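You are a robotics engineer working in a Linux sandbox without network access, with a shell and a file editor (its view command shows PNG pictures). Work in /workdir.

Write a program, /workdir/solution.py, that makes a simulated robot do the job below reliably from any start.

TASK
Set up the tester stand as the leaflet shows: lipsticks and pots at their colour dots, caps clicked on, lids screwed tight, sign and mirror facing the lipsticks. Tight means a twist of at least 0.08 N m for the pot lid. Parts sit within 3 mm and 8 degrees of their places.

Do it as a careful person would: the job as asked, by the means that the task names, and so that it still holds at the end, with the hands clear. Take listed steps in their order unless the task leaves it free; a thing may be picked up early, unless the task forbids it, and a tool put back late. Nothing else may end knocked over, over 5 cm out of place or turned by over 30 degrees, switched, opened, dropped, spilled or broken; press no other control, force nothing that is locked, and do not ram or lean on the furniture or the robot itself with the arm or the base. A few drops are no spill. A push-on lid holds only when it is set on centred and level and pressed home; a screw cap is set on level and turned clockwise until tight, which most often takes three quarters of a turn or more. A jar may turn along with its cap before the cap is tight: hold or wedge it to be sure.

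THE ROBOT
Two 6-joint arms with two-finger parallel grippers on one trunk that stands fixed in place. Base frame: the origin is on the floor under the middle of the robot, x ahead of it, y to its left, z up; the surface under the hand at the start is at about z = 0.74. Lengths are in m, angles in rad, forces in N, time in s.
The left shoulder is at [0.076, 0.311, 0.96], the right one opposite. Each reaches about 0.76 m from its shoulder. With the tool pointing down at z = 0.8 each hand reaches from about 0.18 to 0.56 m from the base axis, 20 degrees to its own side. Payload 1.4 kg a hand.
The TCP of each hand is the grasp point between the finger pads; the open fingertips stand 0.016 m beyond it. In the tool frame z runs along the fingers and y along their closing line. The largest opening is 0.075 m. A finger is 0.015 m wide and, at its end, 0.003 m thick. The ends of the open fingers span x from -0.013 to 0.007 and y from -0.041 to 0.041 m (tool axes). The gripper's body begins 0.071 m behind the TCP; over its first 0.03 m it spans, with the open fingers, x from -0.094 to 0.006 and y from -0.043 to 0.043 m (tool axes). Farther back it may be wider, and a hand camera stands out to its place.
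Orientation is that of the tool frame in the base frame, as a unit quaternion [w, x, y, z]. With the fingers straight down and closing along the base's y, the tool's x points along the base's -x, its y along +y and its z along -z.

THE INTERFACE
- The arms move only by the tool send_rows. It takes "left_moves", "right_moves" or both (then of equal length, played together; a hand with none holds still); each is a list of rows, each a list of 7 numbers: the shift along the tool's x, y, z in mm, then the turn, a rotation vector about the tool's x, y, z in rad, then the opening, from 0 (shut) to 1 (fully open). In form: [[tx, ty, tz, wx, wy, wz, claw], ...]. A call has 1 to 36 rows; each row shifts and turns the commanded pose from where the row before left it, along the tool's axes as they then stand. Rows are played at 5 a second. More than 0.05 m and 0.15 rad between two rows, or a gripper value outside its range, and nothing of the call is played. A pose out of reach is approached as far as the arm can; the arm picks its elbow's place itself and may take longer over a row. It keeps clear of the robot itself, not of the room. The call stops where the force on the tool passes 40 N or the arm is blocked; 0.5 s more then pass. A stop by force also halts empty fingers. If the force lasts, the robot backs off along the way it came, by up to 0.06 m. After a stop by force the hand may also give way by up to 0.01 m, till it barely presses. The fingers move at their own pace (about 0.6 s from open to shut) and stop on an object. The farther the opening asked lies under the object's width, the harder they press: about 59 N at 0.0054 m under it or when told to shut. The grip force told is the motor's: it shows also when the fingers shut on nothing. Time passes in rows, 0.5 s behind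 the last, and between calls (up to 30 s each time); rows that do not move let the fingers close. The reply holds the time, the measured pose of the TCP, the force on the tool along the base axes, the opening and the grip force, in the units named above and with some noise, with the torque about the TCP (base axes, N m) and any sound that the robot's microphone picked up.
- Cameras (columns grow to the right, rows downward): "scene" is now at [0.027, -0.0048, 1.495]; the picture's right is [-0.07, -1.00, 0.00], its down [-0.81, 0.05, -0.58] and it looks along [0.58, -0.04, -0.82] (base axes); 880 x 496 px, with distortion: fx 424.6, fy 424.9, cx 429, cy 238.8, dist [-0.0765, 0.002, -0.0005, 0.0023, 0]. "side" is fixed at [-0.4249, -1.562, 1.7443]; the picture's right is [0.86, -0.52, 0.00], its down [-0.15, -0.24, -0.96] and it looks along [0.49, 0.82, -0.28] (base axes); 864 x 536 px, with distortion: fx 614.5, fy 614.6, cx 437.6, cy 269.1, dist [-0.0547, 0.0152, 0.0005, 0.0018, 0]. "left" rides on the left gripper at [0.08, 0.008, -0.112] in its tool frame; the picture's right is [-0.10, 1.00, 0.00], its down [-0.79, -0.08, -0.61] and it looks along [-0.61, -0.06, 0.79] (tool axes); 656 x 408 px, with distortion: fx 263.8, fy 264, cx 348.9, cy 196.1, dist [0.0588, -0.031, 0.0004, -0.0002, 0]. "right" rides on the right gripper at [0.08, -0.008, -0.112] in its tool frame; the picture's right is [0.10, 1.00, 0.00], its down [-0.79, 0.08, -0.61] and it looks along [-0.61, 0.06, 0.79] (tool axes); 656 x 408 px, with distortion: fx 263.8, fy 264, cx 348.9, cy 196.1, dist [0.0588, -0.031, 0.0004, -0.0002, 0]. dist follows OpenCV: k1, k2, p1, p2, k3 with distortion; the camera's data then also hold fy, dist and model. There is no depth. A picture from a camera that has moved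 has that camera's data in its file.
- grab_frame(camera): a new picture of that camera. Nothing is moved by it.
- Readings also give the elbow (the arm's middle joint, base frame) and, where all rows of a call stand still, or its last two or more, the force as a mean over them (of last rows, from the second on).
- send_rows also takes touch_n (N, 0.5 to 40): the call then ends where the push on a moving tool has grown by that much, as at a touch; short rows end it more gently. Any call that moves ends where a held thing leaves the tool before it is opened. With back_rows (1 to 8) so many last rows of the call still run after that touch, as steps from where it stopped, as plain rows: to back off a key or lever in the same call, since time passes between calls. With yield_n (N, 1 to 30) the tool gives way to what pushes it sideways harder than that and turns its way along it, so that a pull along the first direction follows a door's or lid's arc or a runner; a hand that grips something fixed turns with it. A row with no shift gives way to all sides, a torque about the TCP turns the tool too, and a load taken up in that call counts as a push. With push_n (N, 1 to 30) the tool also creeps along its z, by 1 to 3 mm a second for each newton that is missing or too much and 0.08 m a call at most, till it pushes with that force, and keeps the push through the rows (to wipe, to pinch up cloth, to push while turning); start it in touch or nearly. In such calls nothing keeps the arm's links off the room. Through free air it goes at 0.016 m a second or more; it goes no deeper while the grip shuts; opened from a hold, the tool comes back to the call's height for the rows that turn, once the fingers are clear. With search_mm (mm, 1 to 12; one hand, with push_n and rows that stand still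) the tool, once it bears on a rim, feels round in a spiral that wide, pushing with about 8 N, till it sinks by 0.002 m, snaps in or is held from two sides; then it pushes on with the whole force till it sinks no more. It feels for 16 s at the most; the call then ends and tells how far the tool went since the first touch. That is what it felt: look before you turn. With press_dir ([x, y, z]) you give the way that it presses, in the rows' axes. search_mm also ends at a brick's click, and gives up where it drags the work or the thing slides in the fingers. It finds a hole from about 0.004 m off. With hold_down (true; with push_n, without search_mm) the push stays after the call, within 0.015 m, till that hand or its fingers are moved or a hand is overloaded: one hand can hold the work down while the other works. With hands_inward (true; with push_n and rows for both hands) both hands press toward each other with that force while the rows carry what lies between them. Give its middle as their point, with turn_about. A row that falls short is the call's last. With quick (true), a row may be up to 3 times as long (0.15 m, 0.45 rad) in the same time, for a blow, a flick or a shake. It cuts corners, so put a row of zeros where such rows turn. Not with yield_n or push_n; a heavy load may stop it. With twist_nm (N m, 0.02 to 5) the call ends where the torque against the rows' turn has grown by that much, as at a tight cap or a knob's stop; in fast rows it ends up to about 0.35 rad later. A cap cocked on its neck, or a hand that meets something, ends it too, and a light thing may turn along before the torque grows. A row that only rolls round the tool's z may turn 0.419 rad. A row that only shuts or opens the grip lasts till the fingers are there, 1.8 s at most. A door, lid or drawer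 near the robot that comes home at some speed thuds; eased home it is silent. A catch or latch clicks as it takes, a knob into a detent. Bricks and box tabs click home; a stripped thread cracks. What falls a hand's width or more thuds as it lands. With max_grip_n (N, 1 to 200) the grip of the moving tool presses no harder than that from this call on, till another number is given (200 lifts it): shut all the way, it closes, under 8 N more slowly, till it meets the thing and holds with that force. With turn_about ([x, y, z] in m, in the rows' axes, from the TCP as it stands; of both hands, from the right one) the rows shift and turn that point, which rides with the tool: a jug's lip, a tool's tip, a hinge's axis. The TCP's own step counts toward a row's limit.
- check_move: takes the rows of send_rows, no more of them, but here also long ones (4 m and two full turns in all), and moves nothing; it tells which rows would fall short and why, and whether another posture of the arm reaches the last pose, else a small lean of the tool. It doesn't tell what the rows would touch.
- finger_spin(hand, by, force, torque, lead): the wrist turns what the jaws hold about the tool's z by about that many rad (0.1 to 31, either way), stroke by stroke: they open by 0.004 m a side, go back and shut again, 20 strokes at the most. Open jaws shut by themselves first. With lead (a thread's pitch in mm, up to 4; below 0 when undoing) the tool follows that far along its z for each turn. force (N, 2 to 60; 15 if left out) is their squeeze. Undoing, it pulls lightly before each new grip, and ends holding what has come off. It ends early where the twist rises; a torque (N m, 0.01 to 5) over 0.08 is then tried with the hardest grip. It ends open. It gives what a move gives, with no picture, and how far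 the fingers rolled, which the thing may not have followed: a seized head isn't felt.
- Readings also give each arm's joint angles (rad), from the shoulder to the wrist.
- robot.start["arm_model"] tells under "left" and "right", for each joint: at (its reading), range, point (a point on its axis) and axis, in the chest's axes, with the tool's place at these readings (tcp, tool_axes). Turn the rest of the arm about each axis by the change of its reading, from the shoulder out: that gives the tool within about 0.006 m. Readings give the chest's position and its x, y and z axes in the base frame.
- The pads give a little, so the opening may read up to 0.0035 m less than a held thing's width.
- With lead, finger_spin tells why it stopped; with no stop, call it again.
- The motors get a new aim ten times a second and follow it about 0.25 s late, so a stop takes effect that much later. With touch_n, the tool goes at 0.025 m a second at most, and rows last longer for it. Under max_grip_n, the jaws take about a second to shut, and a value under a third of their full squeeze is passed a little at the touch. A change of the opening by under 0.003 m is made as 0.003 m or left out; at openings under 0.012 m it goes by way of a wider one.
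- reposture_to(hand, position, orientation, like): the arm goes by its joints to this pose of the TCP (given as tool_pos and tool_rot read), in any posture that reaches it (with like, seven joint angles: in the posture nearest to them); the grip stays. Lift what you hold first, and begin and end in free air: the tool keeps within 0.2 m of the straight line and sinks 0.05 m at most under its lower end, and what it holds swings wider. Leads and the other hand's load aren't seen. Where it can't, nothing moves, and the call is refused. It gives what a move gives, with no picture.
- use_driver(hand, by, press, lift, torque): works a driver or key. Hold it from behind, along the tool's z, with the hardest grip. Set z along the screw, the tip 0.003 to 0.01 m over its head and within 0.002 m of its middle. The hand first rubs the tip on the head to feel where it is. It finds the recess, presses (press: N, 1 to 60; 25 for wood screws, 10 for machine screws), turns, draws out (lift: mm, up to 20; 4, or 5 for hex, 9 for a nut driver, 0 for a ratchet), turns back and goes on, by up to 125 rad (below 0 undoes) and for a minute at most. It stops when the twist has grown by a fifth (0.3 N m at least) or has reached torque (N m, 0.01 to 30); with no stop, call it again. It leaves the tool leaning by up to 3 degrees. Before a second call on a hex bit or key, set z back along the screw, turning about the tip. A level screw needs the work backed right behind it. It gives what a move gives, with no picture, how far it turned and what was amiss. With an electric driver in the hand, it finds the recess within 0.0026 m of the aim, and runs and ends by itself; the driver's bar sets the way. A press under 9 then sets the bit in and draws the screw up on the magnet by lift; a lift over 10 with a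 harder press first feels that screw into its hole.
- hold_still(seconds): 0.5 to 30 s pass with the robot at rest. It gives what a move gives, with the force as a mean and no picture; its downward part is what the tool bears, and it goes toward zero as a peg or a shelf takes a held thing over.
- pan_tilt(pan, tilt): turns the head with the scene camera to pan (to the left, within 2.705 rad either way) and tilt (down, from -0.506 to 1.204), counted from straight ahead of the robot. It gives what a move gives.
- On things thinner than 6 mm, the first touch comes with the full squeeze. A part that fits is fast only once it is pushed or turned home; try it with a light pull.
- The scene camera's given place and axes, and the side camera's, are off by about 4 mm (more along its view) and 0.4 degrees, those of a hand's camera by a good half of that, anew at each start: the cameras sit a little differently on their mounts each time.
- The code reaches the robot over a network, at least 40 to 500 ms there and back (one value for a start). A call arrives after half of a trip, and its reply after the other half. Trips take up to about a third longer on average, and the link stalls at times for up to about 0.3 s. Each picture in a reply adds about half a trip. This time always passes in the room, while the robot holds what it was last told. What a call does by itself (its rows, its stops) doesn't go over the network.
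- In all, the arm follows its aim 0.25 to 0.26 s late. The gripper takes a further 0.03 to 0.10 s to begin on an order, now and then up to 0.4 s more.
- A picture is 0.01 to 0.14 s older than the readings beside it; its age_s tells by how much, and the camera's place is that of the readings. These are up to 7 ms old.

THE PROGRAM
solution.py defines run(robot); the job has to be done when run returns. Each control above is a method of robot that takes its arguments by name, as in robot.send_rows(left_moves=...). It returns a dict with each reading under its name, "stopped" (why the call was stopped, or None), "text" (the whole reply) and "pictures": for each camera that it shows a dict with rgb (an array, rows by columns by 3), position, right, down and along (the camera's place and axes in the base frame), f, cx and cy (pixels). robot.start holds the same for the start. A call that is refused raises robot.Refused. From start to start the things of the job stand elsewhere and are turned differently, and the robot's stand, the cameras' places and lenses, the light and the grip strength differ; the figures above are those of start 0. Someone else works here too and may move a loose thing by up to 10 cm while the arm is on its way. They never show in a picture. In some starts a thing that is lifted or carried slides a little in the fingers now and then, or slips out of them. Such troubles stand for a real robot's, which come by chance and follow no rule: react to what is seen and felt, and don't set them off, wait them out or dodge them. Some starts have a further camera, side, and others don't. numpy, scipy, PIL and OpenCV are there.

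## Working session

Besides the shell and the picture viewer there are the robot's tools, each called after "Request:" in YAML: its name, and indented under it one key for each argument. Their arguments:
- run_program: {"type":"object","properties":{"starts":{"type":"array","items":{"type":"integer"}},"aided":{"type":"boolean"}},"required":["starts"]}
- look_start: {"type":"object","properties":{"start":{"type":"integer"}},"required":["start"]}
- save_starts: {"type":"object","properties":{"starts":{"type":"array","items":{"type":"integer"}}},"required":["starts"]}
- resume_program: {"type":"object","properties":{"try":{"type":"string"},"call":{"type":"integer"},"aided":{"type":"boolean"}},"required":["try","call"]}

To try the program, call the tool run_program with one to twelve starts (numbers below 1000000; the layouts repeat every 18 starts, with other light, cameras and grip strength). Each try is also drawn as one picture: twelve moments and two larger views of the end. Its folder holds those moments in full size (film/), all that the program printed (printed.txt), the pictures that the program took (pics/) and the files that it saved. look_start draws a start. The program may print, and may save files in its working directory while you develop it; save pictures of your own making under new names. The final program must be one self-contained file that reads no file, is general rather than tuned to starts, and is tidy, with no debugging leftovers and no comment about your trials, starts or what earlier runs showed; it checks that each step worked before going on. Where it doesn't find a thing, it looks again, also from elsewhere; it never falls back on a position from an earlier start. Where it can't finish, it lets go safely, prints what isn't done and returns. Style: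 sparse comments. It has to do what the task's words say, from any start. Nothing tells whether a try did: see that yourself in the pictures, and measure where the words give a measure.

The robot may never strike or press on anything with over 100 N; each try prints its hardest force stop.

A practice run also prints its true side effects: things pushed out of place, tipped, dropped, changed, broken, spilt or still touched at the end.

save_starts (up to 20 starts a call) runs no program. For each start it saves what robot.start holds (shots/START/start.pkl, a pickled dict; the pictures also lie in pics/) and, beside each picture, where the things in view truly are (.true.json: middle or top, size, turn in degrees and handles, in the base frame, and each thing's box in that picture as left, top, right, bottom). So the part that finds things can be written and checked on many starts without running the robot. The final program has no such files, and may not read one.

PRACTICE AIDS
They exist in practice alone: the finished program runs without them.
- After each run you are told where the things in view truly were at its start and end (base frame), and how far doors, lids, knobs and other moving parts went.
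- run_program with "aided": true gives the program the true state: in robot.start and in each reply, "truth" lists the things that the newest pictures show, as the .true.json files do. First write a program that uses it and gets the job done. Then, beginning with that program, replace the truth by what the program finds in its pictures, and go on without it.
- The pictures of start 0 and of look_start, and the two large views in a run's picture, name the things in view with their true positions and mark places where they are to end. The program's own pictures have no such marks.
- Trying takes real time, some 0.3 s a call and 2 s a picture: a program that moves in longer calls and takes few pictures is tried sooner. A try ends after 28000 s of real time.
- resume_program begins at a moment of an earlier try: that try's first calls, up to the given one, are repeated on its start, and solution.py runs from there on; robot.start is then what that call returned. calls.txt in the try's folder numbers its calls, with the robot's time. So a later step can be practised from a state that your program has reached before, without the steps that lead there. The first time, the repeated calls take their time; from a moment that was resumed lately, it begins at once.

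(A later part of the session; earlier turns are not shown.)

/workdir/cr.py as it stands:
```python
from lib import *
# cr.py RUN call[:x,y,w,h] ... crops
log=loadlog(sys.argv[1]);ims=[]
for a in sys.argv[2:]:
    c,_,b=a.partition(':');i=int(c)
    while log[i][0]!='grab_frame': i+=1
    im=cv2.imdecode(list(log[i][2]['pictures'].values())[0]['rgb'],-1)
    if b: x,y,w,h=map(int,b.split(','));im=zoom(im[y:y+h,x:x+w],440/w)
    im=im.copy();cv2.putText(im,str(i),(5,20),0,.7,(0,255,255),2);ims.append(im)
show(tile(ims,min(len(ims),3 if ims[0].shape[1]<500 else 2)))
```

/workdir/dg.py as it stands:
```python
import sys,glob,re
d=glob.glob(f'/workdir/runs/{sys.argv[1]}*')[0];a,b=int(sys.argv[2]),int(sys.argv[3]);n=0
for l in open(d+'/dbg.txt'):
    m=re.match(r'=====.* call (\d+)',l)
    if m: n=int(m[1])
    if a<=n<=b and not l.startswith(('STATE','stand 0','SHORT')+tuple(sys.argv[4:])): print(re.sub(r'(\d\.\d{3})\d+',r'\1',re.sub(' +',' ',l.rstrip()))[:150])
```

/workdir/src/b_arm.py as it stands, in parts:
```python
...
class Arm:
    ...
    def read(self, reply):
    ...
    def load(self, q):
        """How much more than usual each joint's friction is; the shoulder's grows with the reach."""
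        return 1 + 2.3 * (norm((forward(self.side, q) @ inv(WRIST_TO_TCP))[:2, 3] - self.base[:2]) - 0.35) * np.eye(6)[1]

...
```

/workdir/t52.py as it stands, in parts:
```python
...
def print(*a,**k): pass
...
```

```bash
cd /workdir && python cr.py 048_start67 988 991 993 1003 && grep -h -A6 "^take \(mirror\|sign\)" runs/04[4578]_start*/dbg.txt | grep -E "^(take|miss|pinch|drawn|width)" | cut -c1-90 | paste - - - - 2>/dev/null | head -0; python - <<'E'
import glob,re
for d in sorted(glob.glob('/workdir/runs/04[0-9]_start*')):
    try: L=open(d+'/dbg.txt').read().split('\n')
    except: continue
    for i,l in enumerate(L):
        if l.startswith(('take mirror','take sign')):
            s=[re.sub(' +',' ',x) for x in L[i:i+14] if x.startswith(('pinch','drawn','width','STOPPED'))][:4]
            print(d[-11:],l.split()[1],l.split()[7],' | '.join(x[:60] for x in s))
E
```

```text
040_start10 mirror 0.4188790204786391 pinch 0.0057 [-0.0171 -0.002 0.0062] [ 9.4 -0.3 0.5] | drawn [-0.0238 -0.0001 0.0198] 0.0044 [-0.3 -1. -5.1] | width 0.003 57.2
040_start10 sign 0.4188790204786391 pinch 0.0074 [-0.0113 -0.0011 0.0033] [ 7.9 -2.9 0.5] | drawn [-0.0204 -0.0017 0.024 ] 0.0039 [ 0.3 0.1 -3.8] | width 0.0032 56.8
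040_start11 mirror 0.13962634015954636 pinch 0.004 [-0.0051 0.0015 -0.0032] [6.6 0.7 0.1] | drawn [-0.0069 0.0013 0.0292] 0.004 [ 0.5 0.2 -3.6] | width 0.0032 55.2
040_start11 sign 0.17453292519943295 pinch 0.0036 [-0.0105 -0.0017 -0.0013] [ 4.4 -0.2 -0.3] | drawn [-0.0082 -0.0016 0.0292] 0.0036 [-8.4 0. -1.9] | width 0.0036 21.6
/040_start5 mirror 0.3490658503988659 pinch 0.0061 [-0.0112 0.0008 0.0034] [ 6.2 -0.7 0.4] | drawn [-0.0156 0.0001 0.0293] 0.0039 [ 0.5 0.1 -2.6] | width 0.0032 52.9
/040_start5 sign 0.4188790204786391 pinch 0.006 [-0.0156 -0.0026 0.0005] [ 6.1 -2. 1.7] | drawn [-0.0229 -0.0029 0.0222] 0.0039 [ 5. -1.9 -2.1] | width 0.0032 53.4
/040_start8 mirror 0.3839724354387525 pinch 0.0051 [-0.0152 -0.0009 0.004 ] [ 6.4 -0.2 3.3] | drawn [-0.0192 -0.0001 0.0295] 0.0037 [ 0.5 -0.6 -2.7] | width 0.0031 57.6
/040_start8 mirror 0.0 pinch 0.0037 [ 0.0005 0.0015 -0.0004] [-0.8 -1.1 3.9] | drawn [ 0.0003 -0.0001 0.0316] 0.0037 [-0.8 -0.2 -2.4] | width 0.0031 57.5
/040_start8 sign 0.4537856055185257 pinch 0.0068 [-0.0147 0.0025 0.0008] [ 7.9 -2.4 0.6] | drawn [-0.0227 0.0004 0.0272] 0.0037 [ 8.4 -3. -1.2] | width 0.0031 58.5
/040_start9 mirror 0.4188790204786391 pinch 0.0056 [-0.0163 0.0007 0.0003] [ 6.4 -1.7 0.7] | drawn [-0.0188 -0.0002 0.0286] 0.0038 [ 5. -0.4 -1.6] | width 0.0032 54.6
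/040_start9 mirror 0.0 pinch 0.0038 [ 0.0009 0.0019 -0.0023] [-0.9 -1.1 3. ] | drawn [-0.0012 -0.0005 0.029 ] 0.0038 [-0.1 0.7 -3.4] | width 0.0031 55.4
/040_start9 mirror 0.4188790204786391 pinch 0.0 [-0.0047 -0.0005 0.0021] [ 5.6 -0.4 -1.1] | drawn [-0.0171 -0.0008 0.0303] 0.0 [ 8.6 -0.4 0.1] | width 0.0 8.9
/040_start9 sign 0.4188790204786391 pinch 0.0062 [-0.0138 -0.0005 0.0017] [ 9.5 -2.3 1.9] | drawn [-0.0214 -0.0013 0.0239] 0.0038 [ 5.6 -1.3 -1.9] | width 0.0034 54.1
041_start18 mirror 0.4537856055185257 pinch 0.01 [-0.0083 0.0011 0.0003] [ 7.1 -1.3 0.1] | drawn [-0.0247 0.0005 0.0204] 0.0038 [ 4.4 -0.3 -2.9] | width 0.003 59.5
041_start18 sign 0.4537856055185257 pinch 0.0065 [-0.0129 0.0006 0.0016] [ 7. -3.1 1.6] | drawn [-0.0205 0.0014 0.0263] 0.0038 [ 2.2 0.1 -3.7] | width 0.0032 58.9
041_start19 mirror 0.3839724354387525 pinch 0.0043 [-0.0218 -0.0031 0.0008] [ 9. -1.7 0.4] | drawn [-0.0159 -0. 0.0315] 0.004 [ 0.9 0.3 -2.9] | width 0.003 59.4
041_start19 sign 0.4886921905584123 pinch 0.0102 [-0.0083 -0.0002 0.002 ] [ 7.9 -3. -0.7] | drawn [-0.027 0.0011 0.0222] 0.0063 [ 5.5 -1.3 -2.6] | width 0.0033 60.1
041_start20 mirror 0.3490658503988659 pinch 0.0066 [-0.0118 0.0016 -0.0014] [2.9 0.6 0.4] | drawn [-0.0204 0.0026 0.0204] 0.0039 [ 2.5 -0.3 -4.7] | width 0.003 57.4
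041_start20 sign 0.4188790204786391 pinch 0.0057 [-0.0164 -0.0041 0.002 ] [ 4.2 -1.5 2.9] | drawn [-0.0194 -0.0015 0.0265] 0.0039 [ 0.8 -1.1 -3.8] | width 0.0033 57.1
041_start30 mirror 0.3839724354387525 pinch 0.005 [-0.0178 -0.0014 -0.0007] [2.7 1. 0.8] | drawn [-0.0174 0.0001 0.0269] 0.004 [ 0.2 0.8 -4.5] | width 0.0033 55.1
041_start30 sign 0.4537856055185257 pinch 0.0063 [-0.0165 0.0022 0.0014] [ 4. -1.3 2.4] | drawn [-0.0206 -0.0014 0.0278] 0.004 [ 1.7 -0.5 -3.6] | width 0.0033 55.3
041_start31 mirror 0.4537856055185257 pinch 0.0065 [-0.0157 0.0021 0. ] [ 6.7 -0.4 2. ] | drawn [-0.0189 0.0034 0.0291] 0.0038 [ 1.3 0.6 -3. ] | width 0.0032 52.5
041_start31 sign 0.4537856055185257 pinch 0.0105 [-0.0081 0.0003 -0.0002] [ 8.3 -2.9 -0.2] | drawn [-0.0208 0.0007 0.029 ] 0.0038 [ 1.2 0.2 -3. ] | width 0.0032 52.0
041_start32 sign 0.4886921905584123 pinch 0.011 [-0.0083 0.0001 0.0013] [ 1.9 1.1 -0.1] | drawn [-0.0269 0.0009 0.0269] 0.0039 [ 8.5 -3.3 -0.8] | width 0.0032 55.6
041_start32 mirror 0.4188790204786391 pinch 0.0039 [-0.0206 -0.0006 0.0009] [4.8 1.5 5.2] | drawn [-0.0183 -0.0001 0.029 ] 0.0039 [ 1.7 -0.4 -2.5] | width 0.0032 56.0
041_start33 mirror 0.3490658503988659 pinch 0.0046 [-0.0113 0.0018 -0.0025] [3.5 1.2 1.5] | drawn [-0.0146 0.0004 0.0312] 0.0038 [-0.5 -0.3 -3.4] | width 0.0032 51.8
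041_start33 sign 0.4188790204786391 pinch 0.0088 [-0.0087 0.0039 0.0007] [9.6 0. 0. ] | drawn [-0.0182 0.0037 0.0285] 0.0038 [ 7.5 0.2 -1. ] | width 0.0032 51.0
041_start34 mirror 0.3839724354387525 pinch 0.0046 [-0.0163 -0.0033 0.0031] [ 7.8 -1.4 1.7] | drawn [-0.0168 -0.0012 0.0308] 0.0038 [ 1.7 -0.2 -3.1] | width 0.0032 57.8
041_start34 sign 0.4886921905584123 pinch 0.0105 [-0.0124 0.0012 -0.0002] [ 7.2 -0.8 -0.2] | drawn [-0.0278 0.0006 0.0193] 0.0041 [ 9.3 -2.6 -0.9] | width 0.0032 58.0
041_start35 mirror 0.3490658503988659 pinch 0.0058 [-0.0125 -0.0002 0.0034] [9.1 0.6 1.5] | drawn [-0.0156 -0.0001 0.0294] 0.0037 [ 0. -0.6 -3.1] | width 0.0032 51.1
041_start35 mirror 0.0 pinch 0.0037 [-0.0001 0.0017 -0.0012] [-1.5 0. 4. ] | drawn [-0.0006 0.0002 0.0303] 0.0036 [-0.1 0.6 -3.8] | width 0.003 51.4
041_start35 sign 0.4188790204786391 pinch 0.0067 [-0.0124 0.001 0.0002] [ 5.7 -2.7 2.8] | drawn [-0.0202 -0.0031 0.025 ] 0.0039 [ 3.4 0.9 -2.7] | width 0.0034 51.1
044_start36 mirror 0.4537856055185257 pinch 0.0064 [-0.0176 -0.001 0.0028] [ 6.1 -1.2 1.8] | drawn [-0.0196 0.0011 0.0289] 0.004 [ 3.3 0.3 -2.5] | width 0.0033 59.5
044_start36 sign 0.4537856055185257 pinch 0.0068 [-0.013 0.0025 0.0018] [ 5.3 -3.8 -0.1] | drawn [-0.0208 0.0014 0.0295] 0.004 [ 7.7 -2.4 -0.8] | width 0.0033 59.1
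044_start37 mirror 0.3839724354387525 pinch 0.0046 [-0.0175 0.0021 0.0001] [3.6 0.1 2.4] | drawn [-0.0179 0.0021 0.0273] 0.0039 [ 0.8 -0.1 -3.2] | width 0.0032 59.6
044_start37 sign 0.4886921905584123 pinch 0.0059 [-0.018 -0.0016 0.0056] [ 2.9 -1.7 2.3] | drawn [-0.0239 -0.0021 0.0257] 0.0039 [ 6.3 -2.3 -1.3] | width 0.0033 59.7
044_start38 mirror 0.3490658503988659 pinch 0.0059 [-0.0132 -0.0038 0.0004] [2.6 0.3 0.6] | drawn [-0.0135 0.0002 0.0327] 0.0038 [ 0.7 -0.2 -3.1] | width 0.0032 56.7
044_start38 sign 0.4188790204786391 pinch 0.0109 [-0.002 -0.003 0.0007] [ 8.2 -2.4 0.4] | drawn [-0.0198 -0.004 0.0282] 0.0038 [ 8.2 -2.2 -0.7] | width 0.0032 57.2
044_start39 mirror 0.17453292519943295 pinch 0.004 [-0.0049 -0.0019 0.0025] [8.3 0.3 0. ] | drawn [-0.0074 0.0002 0.0323] 0.004 [ 0.1 0.3 -2.3] | width 0.003 57.4
044_start39 sign 0.20943951023931956 pinch 0.0046 [-0.0072 0.0015 -0.0023] [ 7.6 -1.3 0.5] | drawn [-0.0091 -0.0002 0.0292] 0.004 [ 0.5 0.8 -3.2] | width 0.004 5.9
044_start40 mirror 0.3839724354387525 pinch 0.0038 [-0.0176 0.0005 -0.0009] [ 7.4 -1.6 0. ] | drawn [-0.0163 0.0016 0.0279] 0.0038 [ 0.1 0.8 -2.9] | width 0.003 53.5
044_start40 sign 0.4188790204786391 pinch 0.0065 [-0.0116 -0.0007 0.0039] [ 5.8 -3.4 2.7] | drawn [-0.0197 0.0004 0.0306] 0.0038 [ 4.1 -1.6 -1.6] | width 0.0034 52.9
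044_start41 mirror 0.3141592653589793 pinch 0.007 [-0.0098 0.0017 -0.0063] [ 9.8 -1.3 0.5] | drawn [-0.0166 0.0039 0.0275] 0.0038 [ 1.8 -0.4 -2.9] | width 0.0032 53.4
044_start41 sign 0.4188790204786391 pinch 0.0058 [-0.015 -0.0016 -0.0028] [ 6.3 -0.7 0.1] | drawn [-0.0194 -0.0016 0.0273] 0.0038 [ 1.9 -0.1 -3.1] | width 0.0032 53.0
044_start42 mirror 0.4188790204786391 pinch 0.0055 [-0.0156 -0.0018 0.0011] [ 4.4 -0.8 1.3] | drawn [-0.0198 -0.0015 0.0256] 0.0039 [ 3.8 -0.2 -2.2] | width 0.0032 55.0
044_start42 sign 0.4537856055185257 pinch 0.0071 [-0.0132 0.0014 -0.0005] [ 3.6 -2.5 1.9] | drawn [-0.0228 -0.0007 0.0216] 0.0039 [ 0.4 -1. -2.6] | width 0.0034 55.0
044_start43 mirror 0.3490658503988659 pinch 0.0087 [-0.0066 0.0009 -0.0002] [ 3.6 0.3 -0.1] | drawn [-0.0205 0.0025 0.0188] 0.004 [ 0.5 0.2 -3.1] | width 0.0031 50.1
044_start43 sign 0.3839724354387525 pinch 0.0047 [-0.0174 0.0007 -0.0006] [ 4.5 -1.5 2.2] | drawn [-0.0185 0.001 0.0246] 0.004 [ 1.1 0. -3.5] | width 0.0034 50.5
044_start44 mirror 0.4188790204786391 pinch 0.0045 [-0.0141 -0.0008 0.0074] [ 2.2 -0.1 2.3] | drawn [-0.0207 0.0008 0.0209] 0.0038 [ 4.5 -0.5 -3.4] | width 0.0029 57.7
044_start44 mirror 0.0 pinch 0.0038 [-0.0004 0.0019 -0.0007] [-2. -1.9 3.7] | drawn [-0.0001 -0.0019 0.0292] 0.0038 [ 0.9 -0.2 -2.9] | width 0.0032 57.9
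044_start44 sign 0.4886921905584123 pinch 0.0106 [-0.0088 0.0027 0.0019] [ 6.5 -0.9 -0.3] | drawn [-0.0296 0.003 0.0212] 0.0045 [ 9.3 -1.6 -2.4] | width 0.0032 57.9
045_start45 mirror 0.4537856055185257 pinch 0.0066 [-0.0149 -0.0008 0.0009] [ 6.6 -0.1 1.7] | drawn [-0.0204 0.0003 0.0249] 0.0039 [ 0.6 0.2 -2.5] | width 0.0032 55.3
045_start45 mirror 0.0 pinch 0.0039 [-0.0001 0.0019 -0.0018] [-5.6 -5.2 0.1] | drawn [-0.0006 -0.0004 0.0289] 0.0037 [ 0.5 0.7 -3.1] | width 0.0032 55.4
045_start45 sign 0.4537856055185257 pinch 0.0068 [-0.009 -0.0003 0.0038] [ 5.1 -1.6 -0.3] | drawn [-0.0209 -0.0038 0.0286] 0.0039 [ 8. -1.6 -0.6] | width 0.0034 55.4
045_start46 mirror 0.4537856055185257 pinch 0.0062 [-0.0149 0.0025 0.0035] [ 8.2 -0.6 1.3] | drawn [-0.0214 0.0019 0.0262] 0.0037 [ 7.1 -0.4 -1.1] | width 0.003 57.0
045_start46 mirror 0.0 pinch 0.0039 [ 0.0011 0.0001 -0.0016] [ 1.5 -0.9 4.2] | drawn [-0.0001 0.0015 0.0305] 0.0039 [-0.3 -0.7 -3.2] | width 0.003 56.8
045_start46 sign 0.4886921905584123 pinch 0.0099 [-0.0079 -0.0064 0.0056] [ 8.6 -1.8 0.5] | drawn [-0.0272 -0.0056 0.0186] 0.0057 [ 9.3 -1.9 -2.9] | width 0.003 56.7
045_start47 mirror 0.13962634015954636 pinch 0.0039 [-0.0043 0.001 -0.0024] [8.2 0. 0.5] | drawn [-0.005 0.0007 0.0358] 0.0037 [ 0.5 0.2 -2.7] | width 0.0031 55.4
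045_start47 sign 0.20943951023931956 pinch 0.0044 [-0.0078 0. -0.0046] [ 4.4 -0.6 -0.4] | drawn [-0.0106 0.0006 0.0238] 0.0039 [-0.6 -1. -3.2] | width 0.0032 55.2
045_start48 mirror 0.3839724354387525 pinch 0.0078 [-0.0099 -0.0002 -0.0014] [ 8.6 -1.9 -0.2] | drawn [-0.0158 -0.0019 0.0302] 0.0038 [ 0.4 -0.1 -4.2] | width 0.0032 54.8
045_start48 sign 0.4537856055185257 pinch 0.0063 [-0.0167 -0.0012 0.0036] [ 5.7 -2.2 2.3] | drawn [-0.022 -0.0021 0.0262] 0.004 [ 0.9 -0.6 -3.5] | width 0.0034 55.1
045_start49 mirror 0.4537856055185257 pinch 0.0099 [-0.0076 0.0003 -0.0006] [ 8.6 -1.3 -0.9] | drawn [-0.0241 0.0012 0.0313] 0.0038 [ 8.5 -2.1 -0.2] | width 0.0032 51.7
045_start49 sign 0.4537856055185257 pinch 0.0063 [-0.015 0.0013 0.0038] [ 4.8 -0.6 1.6] | drawn [-0.022 0.0004 0.0255] 0.004 [ 6.9 -1.7 -1.2] | width 0.0034 52.0
045_start50 mirror 0.4188790204786391 pinch 0.0047 [-0.0149 0.0011 0.0017] [ 8.6 -1.8 1.4] | drawn [-0.0174 0.001 0.0308] 0.0037 [ 4.5 -1.3 -2.6] | width 0.0032 55.8
045_start51 mirror 0.3490658503988659 pinch 0.0059 [-0.0121 -0.0007 0.0028] [4.7 0.5 0.9] | drawn [-0.0147 -0.0014 0.0313] 0.0038 [ 0. -0.9 -2.9] | width 0.0032 50.6
045_start51 sign 0.4188790204786391 pinch 0.0066 [-0.0118 0.0013 0.0009] [ 7. -0.1 0.2] | drawn [-0.0193 0.0005 0.0295] 0.0038 [ 0.8 0.1 -3.4] | width 0.0032 51.2
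045_start52 mirror 0.3490658503988659 pinch 0.0066 [-0.0108 0.0014 0.0009] [1.7 0. 1. ] | drawn [-0.02 0.0042 0.0205] 0.0039 [ 0.5 0.7 -5.1] | width 0.0031 58.0
045_start52 sign 0.4537856055185257 pinch 0.0066 [-0.0156 -0.0016 0.0006] [ 6.3 -1.6 3.9] | drawn [-0.0222 -0.0013 0.0248] 0.0039 [ 6.6 -2.1 -1.5] | width 0.0033 58.4
045_start53 mirror 0.3490658503988659 pinch 0.0066 [-0.009 -0.0013 0.0019] [8.4 1.7 0.7] | drawn [-0.0212 -0.0029 0.0228] 0.004 [ 4.6 1.1 -3.7] | width 0.0033 51.4
045_start53 sign 0.4188790204786391 pinch 0.0092 [-0.008 -0.0003 -0.0008] [ 5.2 0.1 -0.1] | drawn [-0.0255 0.0022 0.0182] 0.0036 [ 9.9 0. -1.8] | width 0.0036 19.1
047_start55 mirror 0.3839724354387525 pinch 0.0046 [-0.0143 0.0013 0.0016] [ 9.8 -1.1 3.9] | drawn [-0.0196 0.0019 0.0244] 0.0038 [ 8.2 -0.8 -1.4] | width 0.0032 59.9
047_start55 sign 0.5235987755982988 pinch 0.0095 [-0.0087 0.0014 0.0055] [ 9.4 -2.6 0.8] | drawn [-0.0253 0.0016 0.0204] 0.0059 [ 9.4 -2.5 -2.5] | width 0.0032 60.1
047_start59 mirror 0.3490658503988659 pinch 0.005 [-0.0133 -0.001 0.0026] [ 5.8 -0.2 1. ] | drawn [-0.0175 -0.0018 0.0319] 0.004 [ 0.6 0.6 -3. ] | width 0.0031 53.0
047_start59 sign 0.4188790204786391 pinch 0.0059 [-0.0146 0.0003 0.0011] [6.5 0.3 1.4] | drawn [-0.0194 -0.0002 0.0245] 0.0038 [ 0.5 1.3 -4. ] | width 0.0032 52.9
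047_start60 mirror 0.4188790204786391 pinch 0.0059 [-0.0144 0.0018 -0.0009] [7. 0.1 3. ] | drawn [-0.0172 0.0013 0.0294] 0.0041 [ 4.7 0.2 -2.4] | width 0.0033 55.2
047_start60 sign 0.4537856055185257 pinch 0.0104 [-0.0086 -0.0003 0.0002] [ 4.5 -1.4 -0.4] | drawn [-0.0251 0.0009 0.0238] 0.0041 [ 2.7 -1. -2.7] | width 0.0033 54.8
047_start62 mirror 0.4188790204786391 pinch 0.0053 [-0.016 -0.0009 0.0021] [6.2 0. 1.1] | drawn [-0.0174 -0.0016 0.0284] 0.004 [ 0.3 1.2 -2.3] | width 0.0032 58.1
047_start62 mirror 0.0 pinch 0.0038 [-0.0002 0.0003 0.002 ] [-6. -5.9 0.2] | drawn [-0.0015 0.0017 0.0303] 0.0038 [-6.8 -4.7 -2.1] | width 0.0032 58.4
047_start62 sign 0.4886921905584123 pinch 0.0103 [-0.009 -0.0016 0.0008] [ 6.8 -2. 1.4] | drawn [-0.0224 -0.0002 0.0279] 0.004 [ 8.4 -2.6 -1.6] | width 0.004 7.7
047_start64 mirror 0.4537856055185257 pinch 0.0087 [-0.0103 -0.0003 0.0032] [ 5.6 -0.4 -0.2] | drawn [-0.0239 0.0028 0.0224] 0.0039 [-0.2 0.7 -3.5] | width 0.0032 56.6
047_start64 sign 0.4537856055185257 pinch 0.0095 [-0.0059 0.005 0.0031] [ 8.5 -3.8 1.2] | drawn [-0.0221 0.0046 0.0228] 0.0062 [ 6.8 -0.4 -2.6] | width 0.0035 57.0
047_start66 mirror 0.3839724354387525 pinch 0.0081 [-0.009 0.0007 0.0029] [ 3.9 -0.4 0. ] | drawn [-0.0219 0.004 0.0246] 0.0042 [ 2.9 -0.3 -2.8] | width 0.0034 55.4
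047_start66 sign 0.4537856055185257 pinch 0.0099 [-0.0091 0.0017 0.0002] [ 8.8 -1.5 0.3] | drawn [-0.0211 0. 0.0245] 0.0039 [ 2.4 0. -3.3] | width 0.0039 9.8
047_start68 mirror 0.4188790204786391 pinch 0.0085 [-0.0105 -0.0009 0.0005] [ 4.4 -0.7 0.3] | drawn [-0.0232 -0.0016 0.0193] 0.0041 [-0.6 -0.1 -4.7] | width 0.0033 56.1
047_start68 sign 0.5235987755982988 pinch 0.0085 [-0.0158 -0.0008 0.0042] [ 3.6 -2.3 3.9] | drawn [-0.0277 0.0012 0.0248] 0.0041 [ 7.2 -3.7 -1.2] | width 0.0033 56.2
047_start70 mirror 0.3839724354387525 pinch 0.0033 [-0.0174 -0.0028 0.0039] [5. 1.5 2.3] | drawn [-0.0173 0.0001 0.0284] 0.004 [ 1.6 0.7 -3.7] | width 0.0033 57.5
047_start70 sign 0.5235987755982988 pinch 0.0122 [-0.0145 0.0009 -0.0005] [ 7.6 -1.5 -0.9] | drawn [-0.0245 -0.0011 0.0297] 0.0036 [ 6.5 -2.2 -2.4] | width 0.0036 23.1
047_start71 mirror 0.3490658503988659 pinch 0.0088 [-0.0085 -0.0001 0.0019] [ 5.6 -0.2 0.6] | drawn [-0.0247 0.0016 0.0189] 0.0046 [-0.7 -0.6 -4.4] | width 0.0032 51.1
047_start71 sign 0.4188790204786391 pinch 0.0063 [-0.0139 0.0015 0.0021] [ 7.9 -1.9 4.1] | drawn [-0.0206 -0.0019 0.0274] 0.0038 [ 3. -0.3 -3. ] | width 0.0035 51.0
048_start54 mirror 0.4537856055185257 pinch 0.0061 [-0.0171 0.001 0.0019] [ 8.3 -0.8 2.6] | drawn [-0.0165 0.0015 0.034 ] 0.0038 [ 4.9 0.4 -1.4] | width 0.003 59.5
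048_start54 sign 0.4537856055185257 pinch 0.0093 [-0.0078 -0.0001 0.0025] [ 8.8 -3.1 0.3] | drawn [-0.0264 0.0003 0.0209] 0.005 [ 7.5 -2.1 -1.9] | width 0.0034 58.6
048_start56 mirror 0.3490658503988659 pinch 0.0072 [-0.0086 0.0022 0.0019] [ 9.6 -2. 0.3] | drawn [-0.0219 -0.0005 0.0244] 0.0039 [-1. 0.5 -3.8] | width 0.0032 56.7
048_start56 sign 0.4188790204786391 pinch 0.0104 [-0.0079 0.0006 -0.0041] [ 5.4 -1.5 0.7] | drawn [-0.0201 -0.0022 0.0216] 0.0039 [ 0.1 -0.2 -2.8] | width 0.0033 57.2
048_start57 mirror 0.17453292519943295 pinch 0.0041 [-0.0054 0.0003 -0.0009] [ 7.8 -0.1 0. ] | drawn [-0.0079 -0. 0.0292] 0.0037 [ 0.1 0.1 -3.4] | width 0.0031 58.3
048_start57 sign 0.20943951023931956 pinch 0.0041 [-0.0076 0.0029 -0.0026] [ 9.7 -3.1 1. ] | drawn [-0.0102 0.0026 0.0269] 0.0039 [-0.2 0.4 -3.5] | width 0.0032 58.1
048_start58 mirror 0.4188790204786391 pinch 0.0086 [-0.0097 0.0012 -0.0003] [ 6.5 -0.3 0.9] | drawn [-0.0225 0.0025 0.0207] 0.0038 [ 3.2 0.2 -2.9] | width 0.0032 52.5
048_start58 sign 0.4537856055185257 pinch 0.0068 [-0.0161 0.0004 0.003 ] [ 5.7 -2.5 0.7] | drawn [-0.0211 -0.0018 0.0262] 0.0039 [ 4. -0.8 -2.1] | width 0.0032 53.1
048_start61 mirror 0.3839724354387525 pinch 0.0049 [-0.0191 -0.0008 -0.0008] [1.4 0.9 2.5] | drawn [-0.0204 0.0025 0.0298] 0.0038 [ 0.5 0.1 -3. ] | width 0.0032 50.1
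048_start61 sign 0.3839724354387525 pinch 0.0056 [-0.0139 0.0003 0.0012] [ 5.1 -1.6 2.3] | drawn [-0.0177 -0.0004 0.0275] 0.0038 [ 1.4 -0.1 -2.9] | width 0.0032 50.3
048_start63 mirror 0.4537856055185257 pinch 0.0062 [-0.0168 0.0003 0.0023] [5.3 0.4 3. ] | drawn [-0.0227 0.0015 0.0293] 0.0035 [ 3.4 -0.3 -2.5] | width 0.0031 54.7
048_start63 mirror 0.0 pinch 0.0039 [ 0.0011 -0.0002 -0.0012] [-3.2 -3.4 0.7] | drawn [-0.0005 -0.0027 0.0291] 0.0039 [-0.2 -0.3 -3.5] | width 0.0031 54.9
048_start63 sign 0.4537856055185257 pinch 0.0097 [-0.0086 -0.0009 0.0015] [ 6.6 -0.8 0.1] | drawn [-0.023 0.0013 0.0272] 0.0039 [ 1.4 -0.6 -2.6] | width 0.0031 55.6
048_start65 mirror 0.17453292519943295 pinch 0.0043 [-0.0048 -0.0012 0.0051] [ 9.8 1.1 -0.1] | drawn [-0.0088 -0.0004 0.0303] 0.0037 [ 0.8 0.3 -3.5] | width 0.0031 54.6
048_start65 sign 0.20943951023931956 pinch 0.004 [-0.0101 0.0013 -0.0017] [ 6.5 -0.4 1.3] | drawn [-0.0116 0.0004 0.0243] 0.004 [-0.8 0.2 -3.7] | width 0.0034 55.0
048_start67 mirror 0.4537856055185257 pinch 0.0065 [-0.0128 0.0058 0.0023] [ 3.4 -0.5 2.3] | STOPPED 996 stopped in row 10 (right hand): the held thing l | drawn [-0.0176 0.0026 0.0321] 0.0 [1.2 0. 0.9] | width 0.0 25.7
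048_start67 sign 0.4886921905584123 pinch 0.0071 [-0.0083 0.0009 0.0082] [ 6.6 -0.9 0.2] | drawn [-0.0256 -0.0001 0.0155] 0.0048 [ 9.4 -2.5 -1.8] | drawn [-0.025 -0.0005 0.0161] 0.0048 [ 5.7 -0.6 -1.9] | width 0.0031 51.9
048_start69 mirror 0.3839724354387525 pinch 0.0052 [-0.0149 0.0004 0.0012] [ 8.4 -0.6 0.6] | drawn [-0.022 0.0016 0.0217] 0.0039 [-0.1 0.4 -3.1] | width 0.0031 51.5
048_start69 sign 0.4188790204786391 pinch 0.0055 [-0.0149 0.0029 0.0025] [ 7.2 -1.5 2.5] | drawn [-0.0208 0.0024 0.0258] 0.0039 [ 9.9 -0.7 -0.9] | width 0.0034 51.4
```

View /workdir/v/a.png

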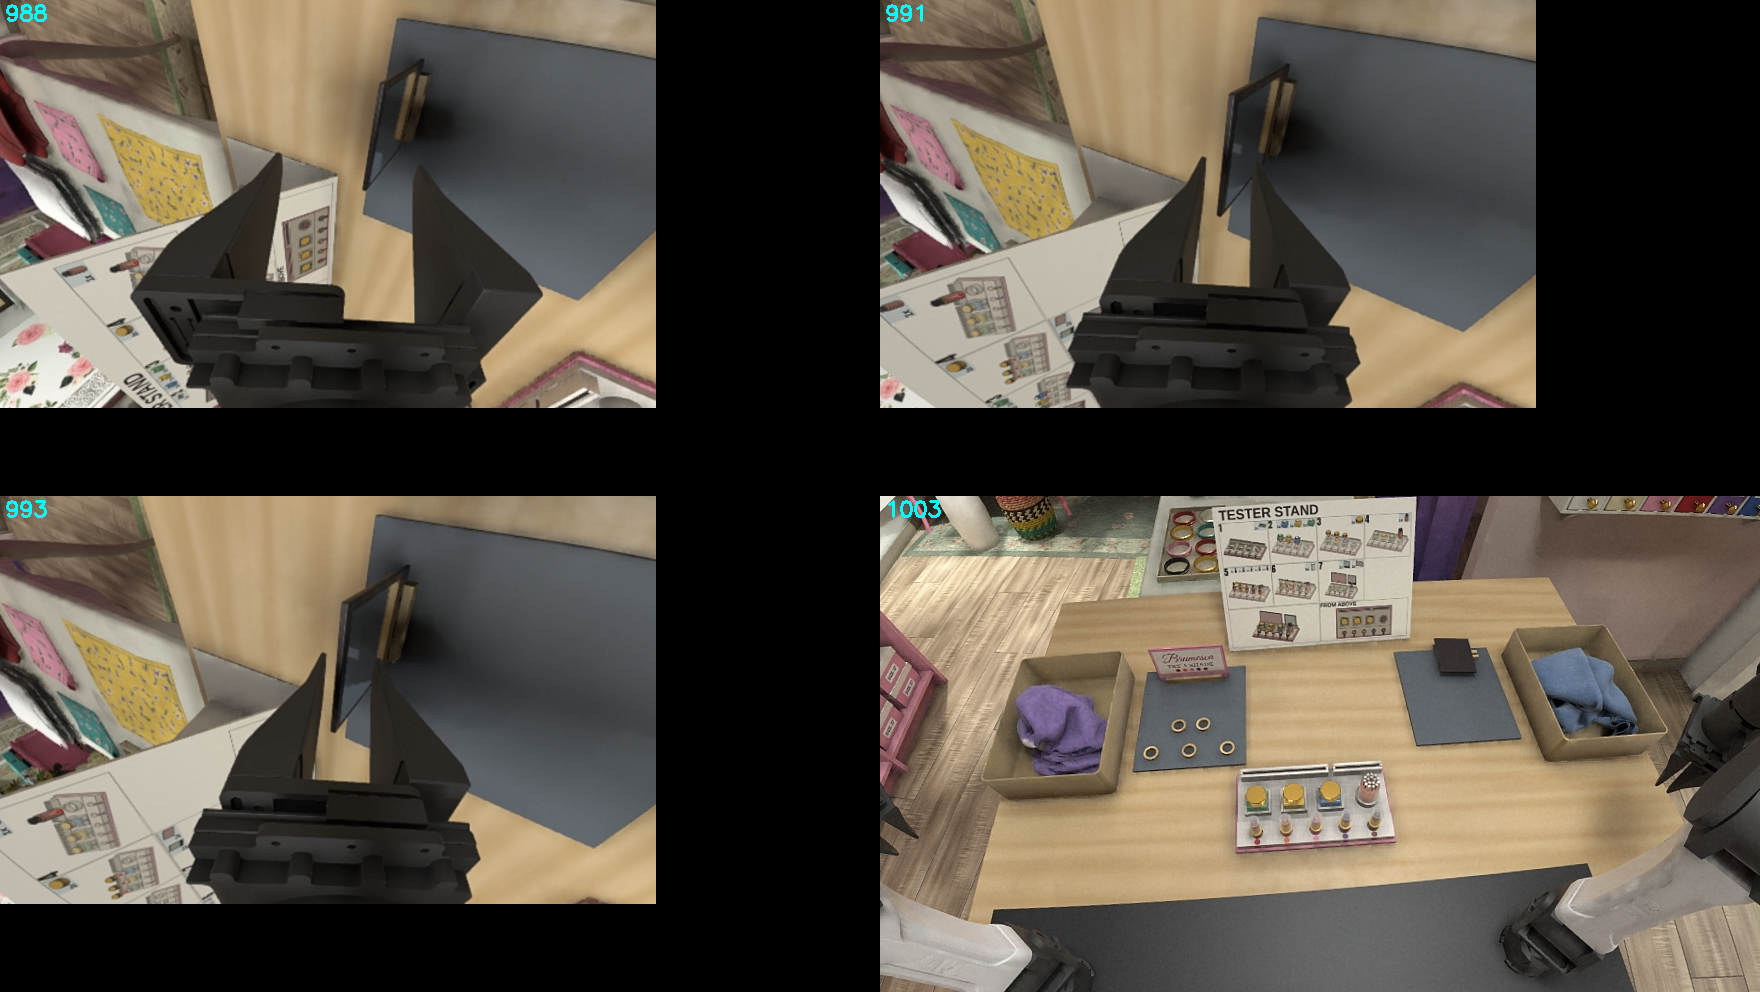

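```bash
cd /workdir && cat > t60.py <<'E'
import glob,pickle,sys
for d in sorted(glob.glob('/workdir/runs/04[78]_start*')):
    L=pickle.load(open(d+'/log.pkl','rb'))
    for i,e in enumerate(L):
        if e[0]=='send_rows' and e[1].get('max_grip_n')==8:
            h='right' if 'right_moves' in e[1] else 'left'
            print(d[-7:],h[0],' | '.join('%.1f %4.1f'%(L[j][2].get(h+'_gripper_width',0)*1e3,L[j][2].get(h+'_gripper_force',0)) for j in range(i,i+3)), len(L[i+1][1].get(h+'_moves',[])))
    del L
E
python t60.py; grep -n "MIRROR = \|SIGN = " src/e_parts.py; sed -n 1,236p src/b_arm.py | grep -n "def " 
```

```text
start55 r 4.6 50.8 | 3.8  5.8 | 3.2 59.9 10
start55 l 9.5  7.2 | 5.9  6.8 | 3.2 60.1 9
start59 r 5.0 51.2 | 4.0  4.1 | 3.1 53.0 9
start59 l 5.9 40.1 | 3.8 10.1 | 3.2 52.9 9
start60 r 5.9 38.7 | 4.1  4.6 | 3.3 55.2 11
start60 l 10.4  7.3 | 4.1  7.4 | 3.3 54.8 11
start62 r 5.3 47.0 | 4.0  6.0 | 3.2 58.1 9
start62 r 3.8  8.0 | 3.8  8.2 | 3.2 58.4 9
start62 l 10.3 11.0 | 4.0  8.0 | 4.0  7.7 10
start64 r 8.7 12.0 | 3.9  6.7 | 3.2 56.6 9
start64 l 9.5  7.6 | 6.2  7.9 | 3.5 57.0 9
start66 r 8.1  9.8 | 4.2  8.1 | 3.4 55.4 9
start66 l 9.9 10.1 | 3.9  9.2 | 3.9  9.8 12
start68 r 8.5  8.6 | 4.1  6.2 | 3.3 56.1 10
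start68 l 8.5 21.9 | 4.1  4.9 | 3.3 56.2 9
start70 r 3.3 50.0 | 4.0  8.1 | 3.3 57.5 9
start70 l 12.2  8.0 | 3.6 22.5 | 3.6 23.1 11
start71 r 8.8  7.1 | 4.6  7.2 | 3.2 51.1 9
start71 l 6.3 40.5 | 3.8  9.4 | 3.5 51.0 9
start54 r 6.1 42.9 | 3.8  3.1 | 3.0 59.5 9
start54 l 9.3 11.1 | 5.0  9.1 | 3.4 58.6 9
start56 r 7.2 12.1 | 3.9  9.2 | 3.2 56.7 9
start56 l 10.4  7.0 | 3.9  8.5 | 3.3 57.2 11
start57 r 4.1 10.7 | 3.7  8.3 | 3.1 58.3 11
start57 l 4.1 17.9 | 3.9  7.8 | 3.2 58.1 11
start58 r 8.6  9.6 | 3.8 11.1 | 3.2 52.5 11
start58 l 6.8 38.4 | 3.9  6.9 | 3.2 53.1 9
start61 r 4.9 42.4 | 3.8  6.6 | 3.2 50.1 11
start61 l 5.6 39.3 | 3.8  5.5 | 3.2 50.3 9
start63 r 6.2 38.7 | 3.5  7.1 | 3.1 54.7 10
start63 r 3.9  7.8 | 3.9  8.3 | 3.1 54.9 11
start63 l 9.7 10.9 | 3.9  8.1 | 3.1 55.6 9
start65 r 4.3  8.7 | 3.7  6.5 | 3.1 54.6 8
start65 l 4.0 17.7 | 4.0  7.6 | 3.4 55.0 11
start67 r 6.5 40.3 | 0.0 25.5 | 0.0 25.2 10
start67 l 7.1 26.7 | 4.8  5.1 | 4.8  5.4 8
start69 r 5.2 40.4 | 3.9  5.3 | 3.1 51.5 9
start69 l 5.5 10.8 | 3.9  8.7 | 3.4 51.4 9
216:SIGN, MIRROR = Plate(150, "rose"), Plate(80, "black")
18:def forward(side, q):
24:def backward(side, T):
44:    def __init__(self, robot, name):
56:    def read(self, reply):
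65:    def drag(self):
68:    def tune(self, x):
73:    def model(self, q, drag):
76:    def pose(self):
79:    def joints(self, T, overroll=0.0):
88:    def room(self, q):
96:    def nearest(self, T):
107:    def check_hold(self):
112:    def send(self, commands, **options):
118:    def play(self, commands, **options):
139:    def anchor(self):
148:    def between(self, a, b, step, ease):
157:    def load(self, q):
161:    def drive(self, path, step, learn=False, **options):
179:    def move(self, poses, step=FAST, **options):
184:    def line(self, T, step=SLOW, **options):
195:    def wrist_step(self, shift):
201:    def push(self, force):
207:    def relax(self):
210:    def grip(self, opening, force=200, rows=1):
215:    def regrip(self):
223:    def look(self):
```

```bash
cd /workdir && python dg.py 048_start56 545 560 | head -120 | cut -c1-120
```

```text
===== swab cup right call 545 1043.2
spot 3 swab cup 0.39 0.39 [1. 1. 0.] 0
take swab cup 1.78 True lean 30.0 skew 0.0 0.047 0.036
sharpen 0.37 1.0 [-1.081 0.032 -0.111]
sharpen 0.38 1.0 [-0.390 -1.552 -0.015]
miss [ 0.1 -1.4 -0. -0.9 -3.5 2.3]
width 0.032 26.2
hold 0.24 [ 0.3 -0. -0.2 0. 0.1 -0. ]
 tip 0.15 [-0.9 -0.5 0. ] 0.0
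hold 0.27 [ 0.7 -0. -0.3 -0. -0. 0. ]
 touch [6.5 6.1 3.7] [ 89. -148. 3.] [-0.3 -1.8 7.3] 0.032
 shoved [ 6.8 7.6 -1.6] [ 87. -148. 19.] [ 1.1 -1.2 2.7] 0.032
RETRY
 tip 0.16 [0.9 0.5 0. ] 0.0
hold 0.33 [-0.9 0. 0.5 -0.1 0.1 0. ]
 touch [-1.3 0.9 1.5] [-76. 127. 4.] [0.8 0.2 4.6] 0.032
 shoved [ 6.8 8.7 -6.2] [-38. 91. 10.] [-0.3 0.3 0.1] 0.032
RETRY
 tip 0.16 [-0.9 -0.5 0. ] 0.0
hold 0.32 [ 0.1 -0. -0. 0. -0.1 -0. ]
 touch [10.6 7.3 2.9] [ 89. -142. -1.] [-1.4 -0.8 7.2] 0.032
 shoved [10.1 8.4 1.1] [ 101. -143. 2.] [-0.1 1.4 4.9] 0.032
RETRY
 tip 0.16 [ 0.5 -0.9 0. ] 0.0
hold 0.31 [ 0.4 0. -0.2 0. -0.2 -0. ]
 touch [1.8 7.1 3.2] [152. 68. 12.] [-0.3 0.2 5.3] 0.032
 shoved [ 8. 10.6 -0.5] [144. 41. 12.] [0.2 2.4 4.1] 0.032
RETRY
 tip 0.16 [-0.5 0.9 0. ] 0.0
hold 0.27 [-0.5 -0. 0.2 0. 0.3 -0. ]
 touch [ 6.3 -1.7 2.3] [-124. -90. 2.] [ 0.3 -0.3 3.7] 0.032
 shoved [ 8.4 13.1 1.2] [-59. -91. 28.] [1. 0. 3.6] 0.032
RETRY
SETBACK in fit: the swab cup does not go in
 tip 0.16 [-0.9 -0.5 0. ] 0.0
hold 0.27 [ 0.1 0. 0. -0. -0.2 0. ]
 touch [9.4 6.4 3.5] [ 92. -156. 4.] [-0.1 1. 3.5] 0.032
 shoved [11.1 7.3 2.9] [ 99. -167. 9.] [-0.6 -0.4 7.3] 0.032
RETRY
 tip 0.16 [0.9 0.5 0. ] 0.0
hold 0.3 [ 1.3 -0. -0.5 -0.1 -0.3 0.1]
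 touch [-0.8 -0.7 1.3] [-77. 127. -9.] [-0.9 0. 3.8] 0.032
 shoved [13.6 10.7 -2. ] [-33. 80. -14.] [-1.3 0.3 2.5] 0.032
RETRY
 tip 0.16 [-0.9 -0.5 0. ] 0.0
hold 0.28 [-2.8 0. 1.1 0.1 1.4 -0.1]
 touch [12.7 9.9 3.1] [ 94. -153. 8.] [-0.9 1.6 3.7] 0.032
 shoved [13.5 11.7 2.9] [ 106. -155. 15.] [-1.6 1.2 6.6] 0.032
RETRY
 tip 0.16 [ 0.5 -0.9 0. ] 0.0
hold 0.3 [ 1.5 -0. -0.6 -0. -0.9 0. ]
 touch [3. 5.8 3.6] [149. 63. 4.] [ 0.2 -1.4 4.3] 0.032
 shoved [6.8 9.5 1.9] [147. 53. -22.] [-0.8 0.5 6.4] 0.032
RETRY
 tip 0.16 [-0.5 0.9 0. ] 0.0
hold 0.27 [-0.8 -0. 0.3 -0. 0.2 0. ]
 touch [ 7.5 -2.4 2.5] [-123. -93. -0.] [ 1. -0.9 3.6] 0.032
 shoved [ 7.3 10.2 1.2] [-72. -94. 22.] [1. 0.2 3.8] 0.032
RETRY
SETBACK in fit: the swab cup does not go in
SETBACK the swab cup does not go in call 628
down [ 4.9 1.6 2. 4.1 -15.1 -1.1]
found mirror 0.53 [ 0.643 -0.404 0.796 ] [0. 0. 1.] False
found swab cup 0.52 [ 0.359 -0.299 0.756] [1. 0.05 0. ] False
```

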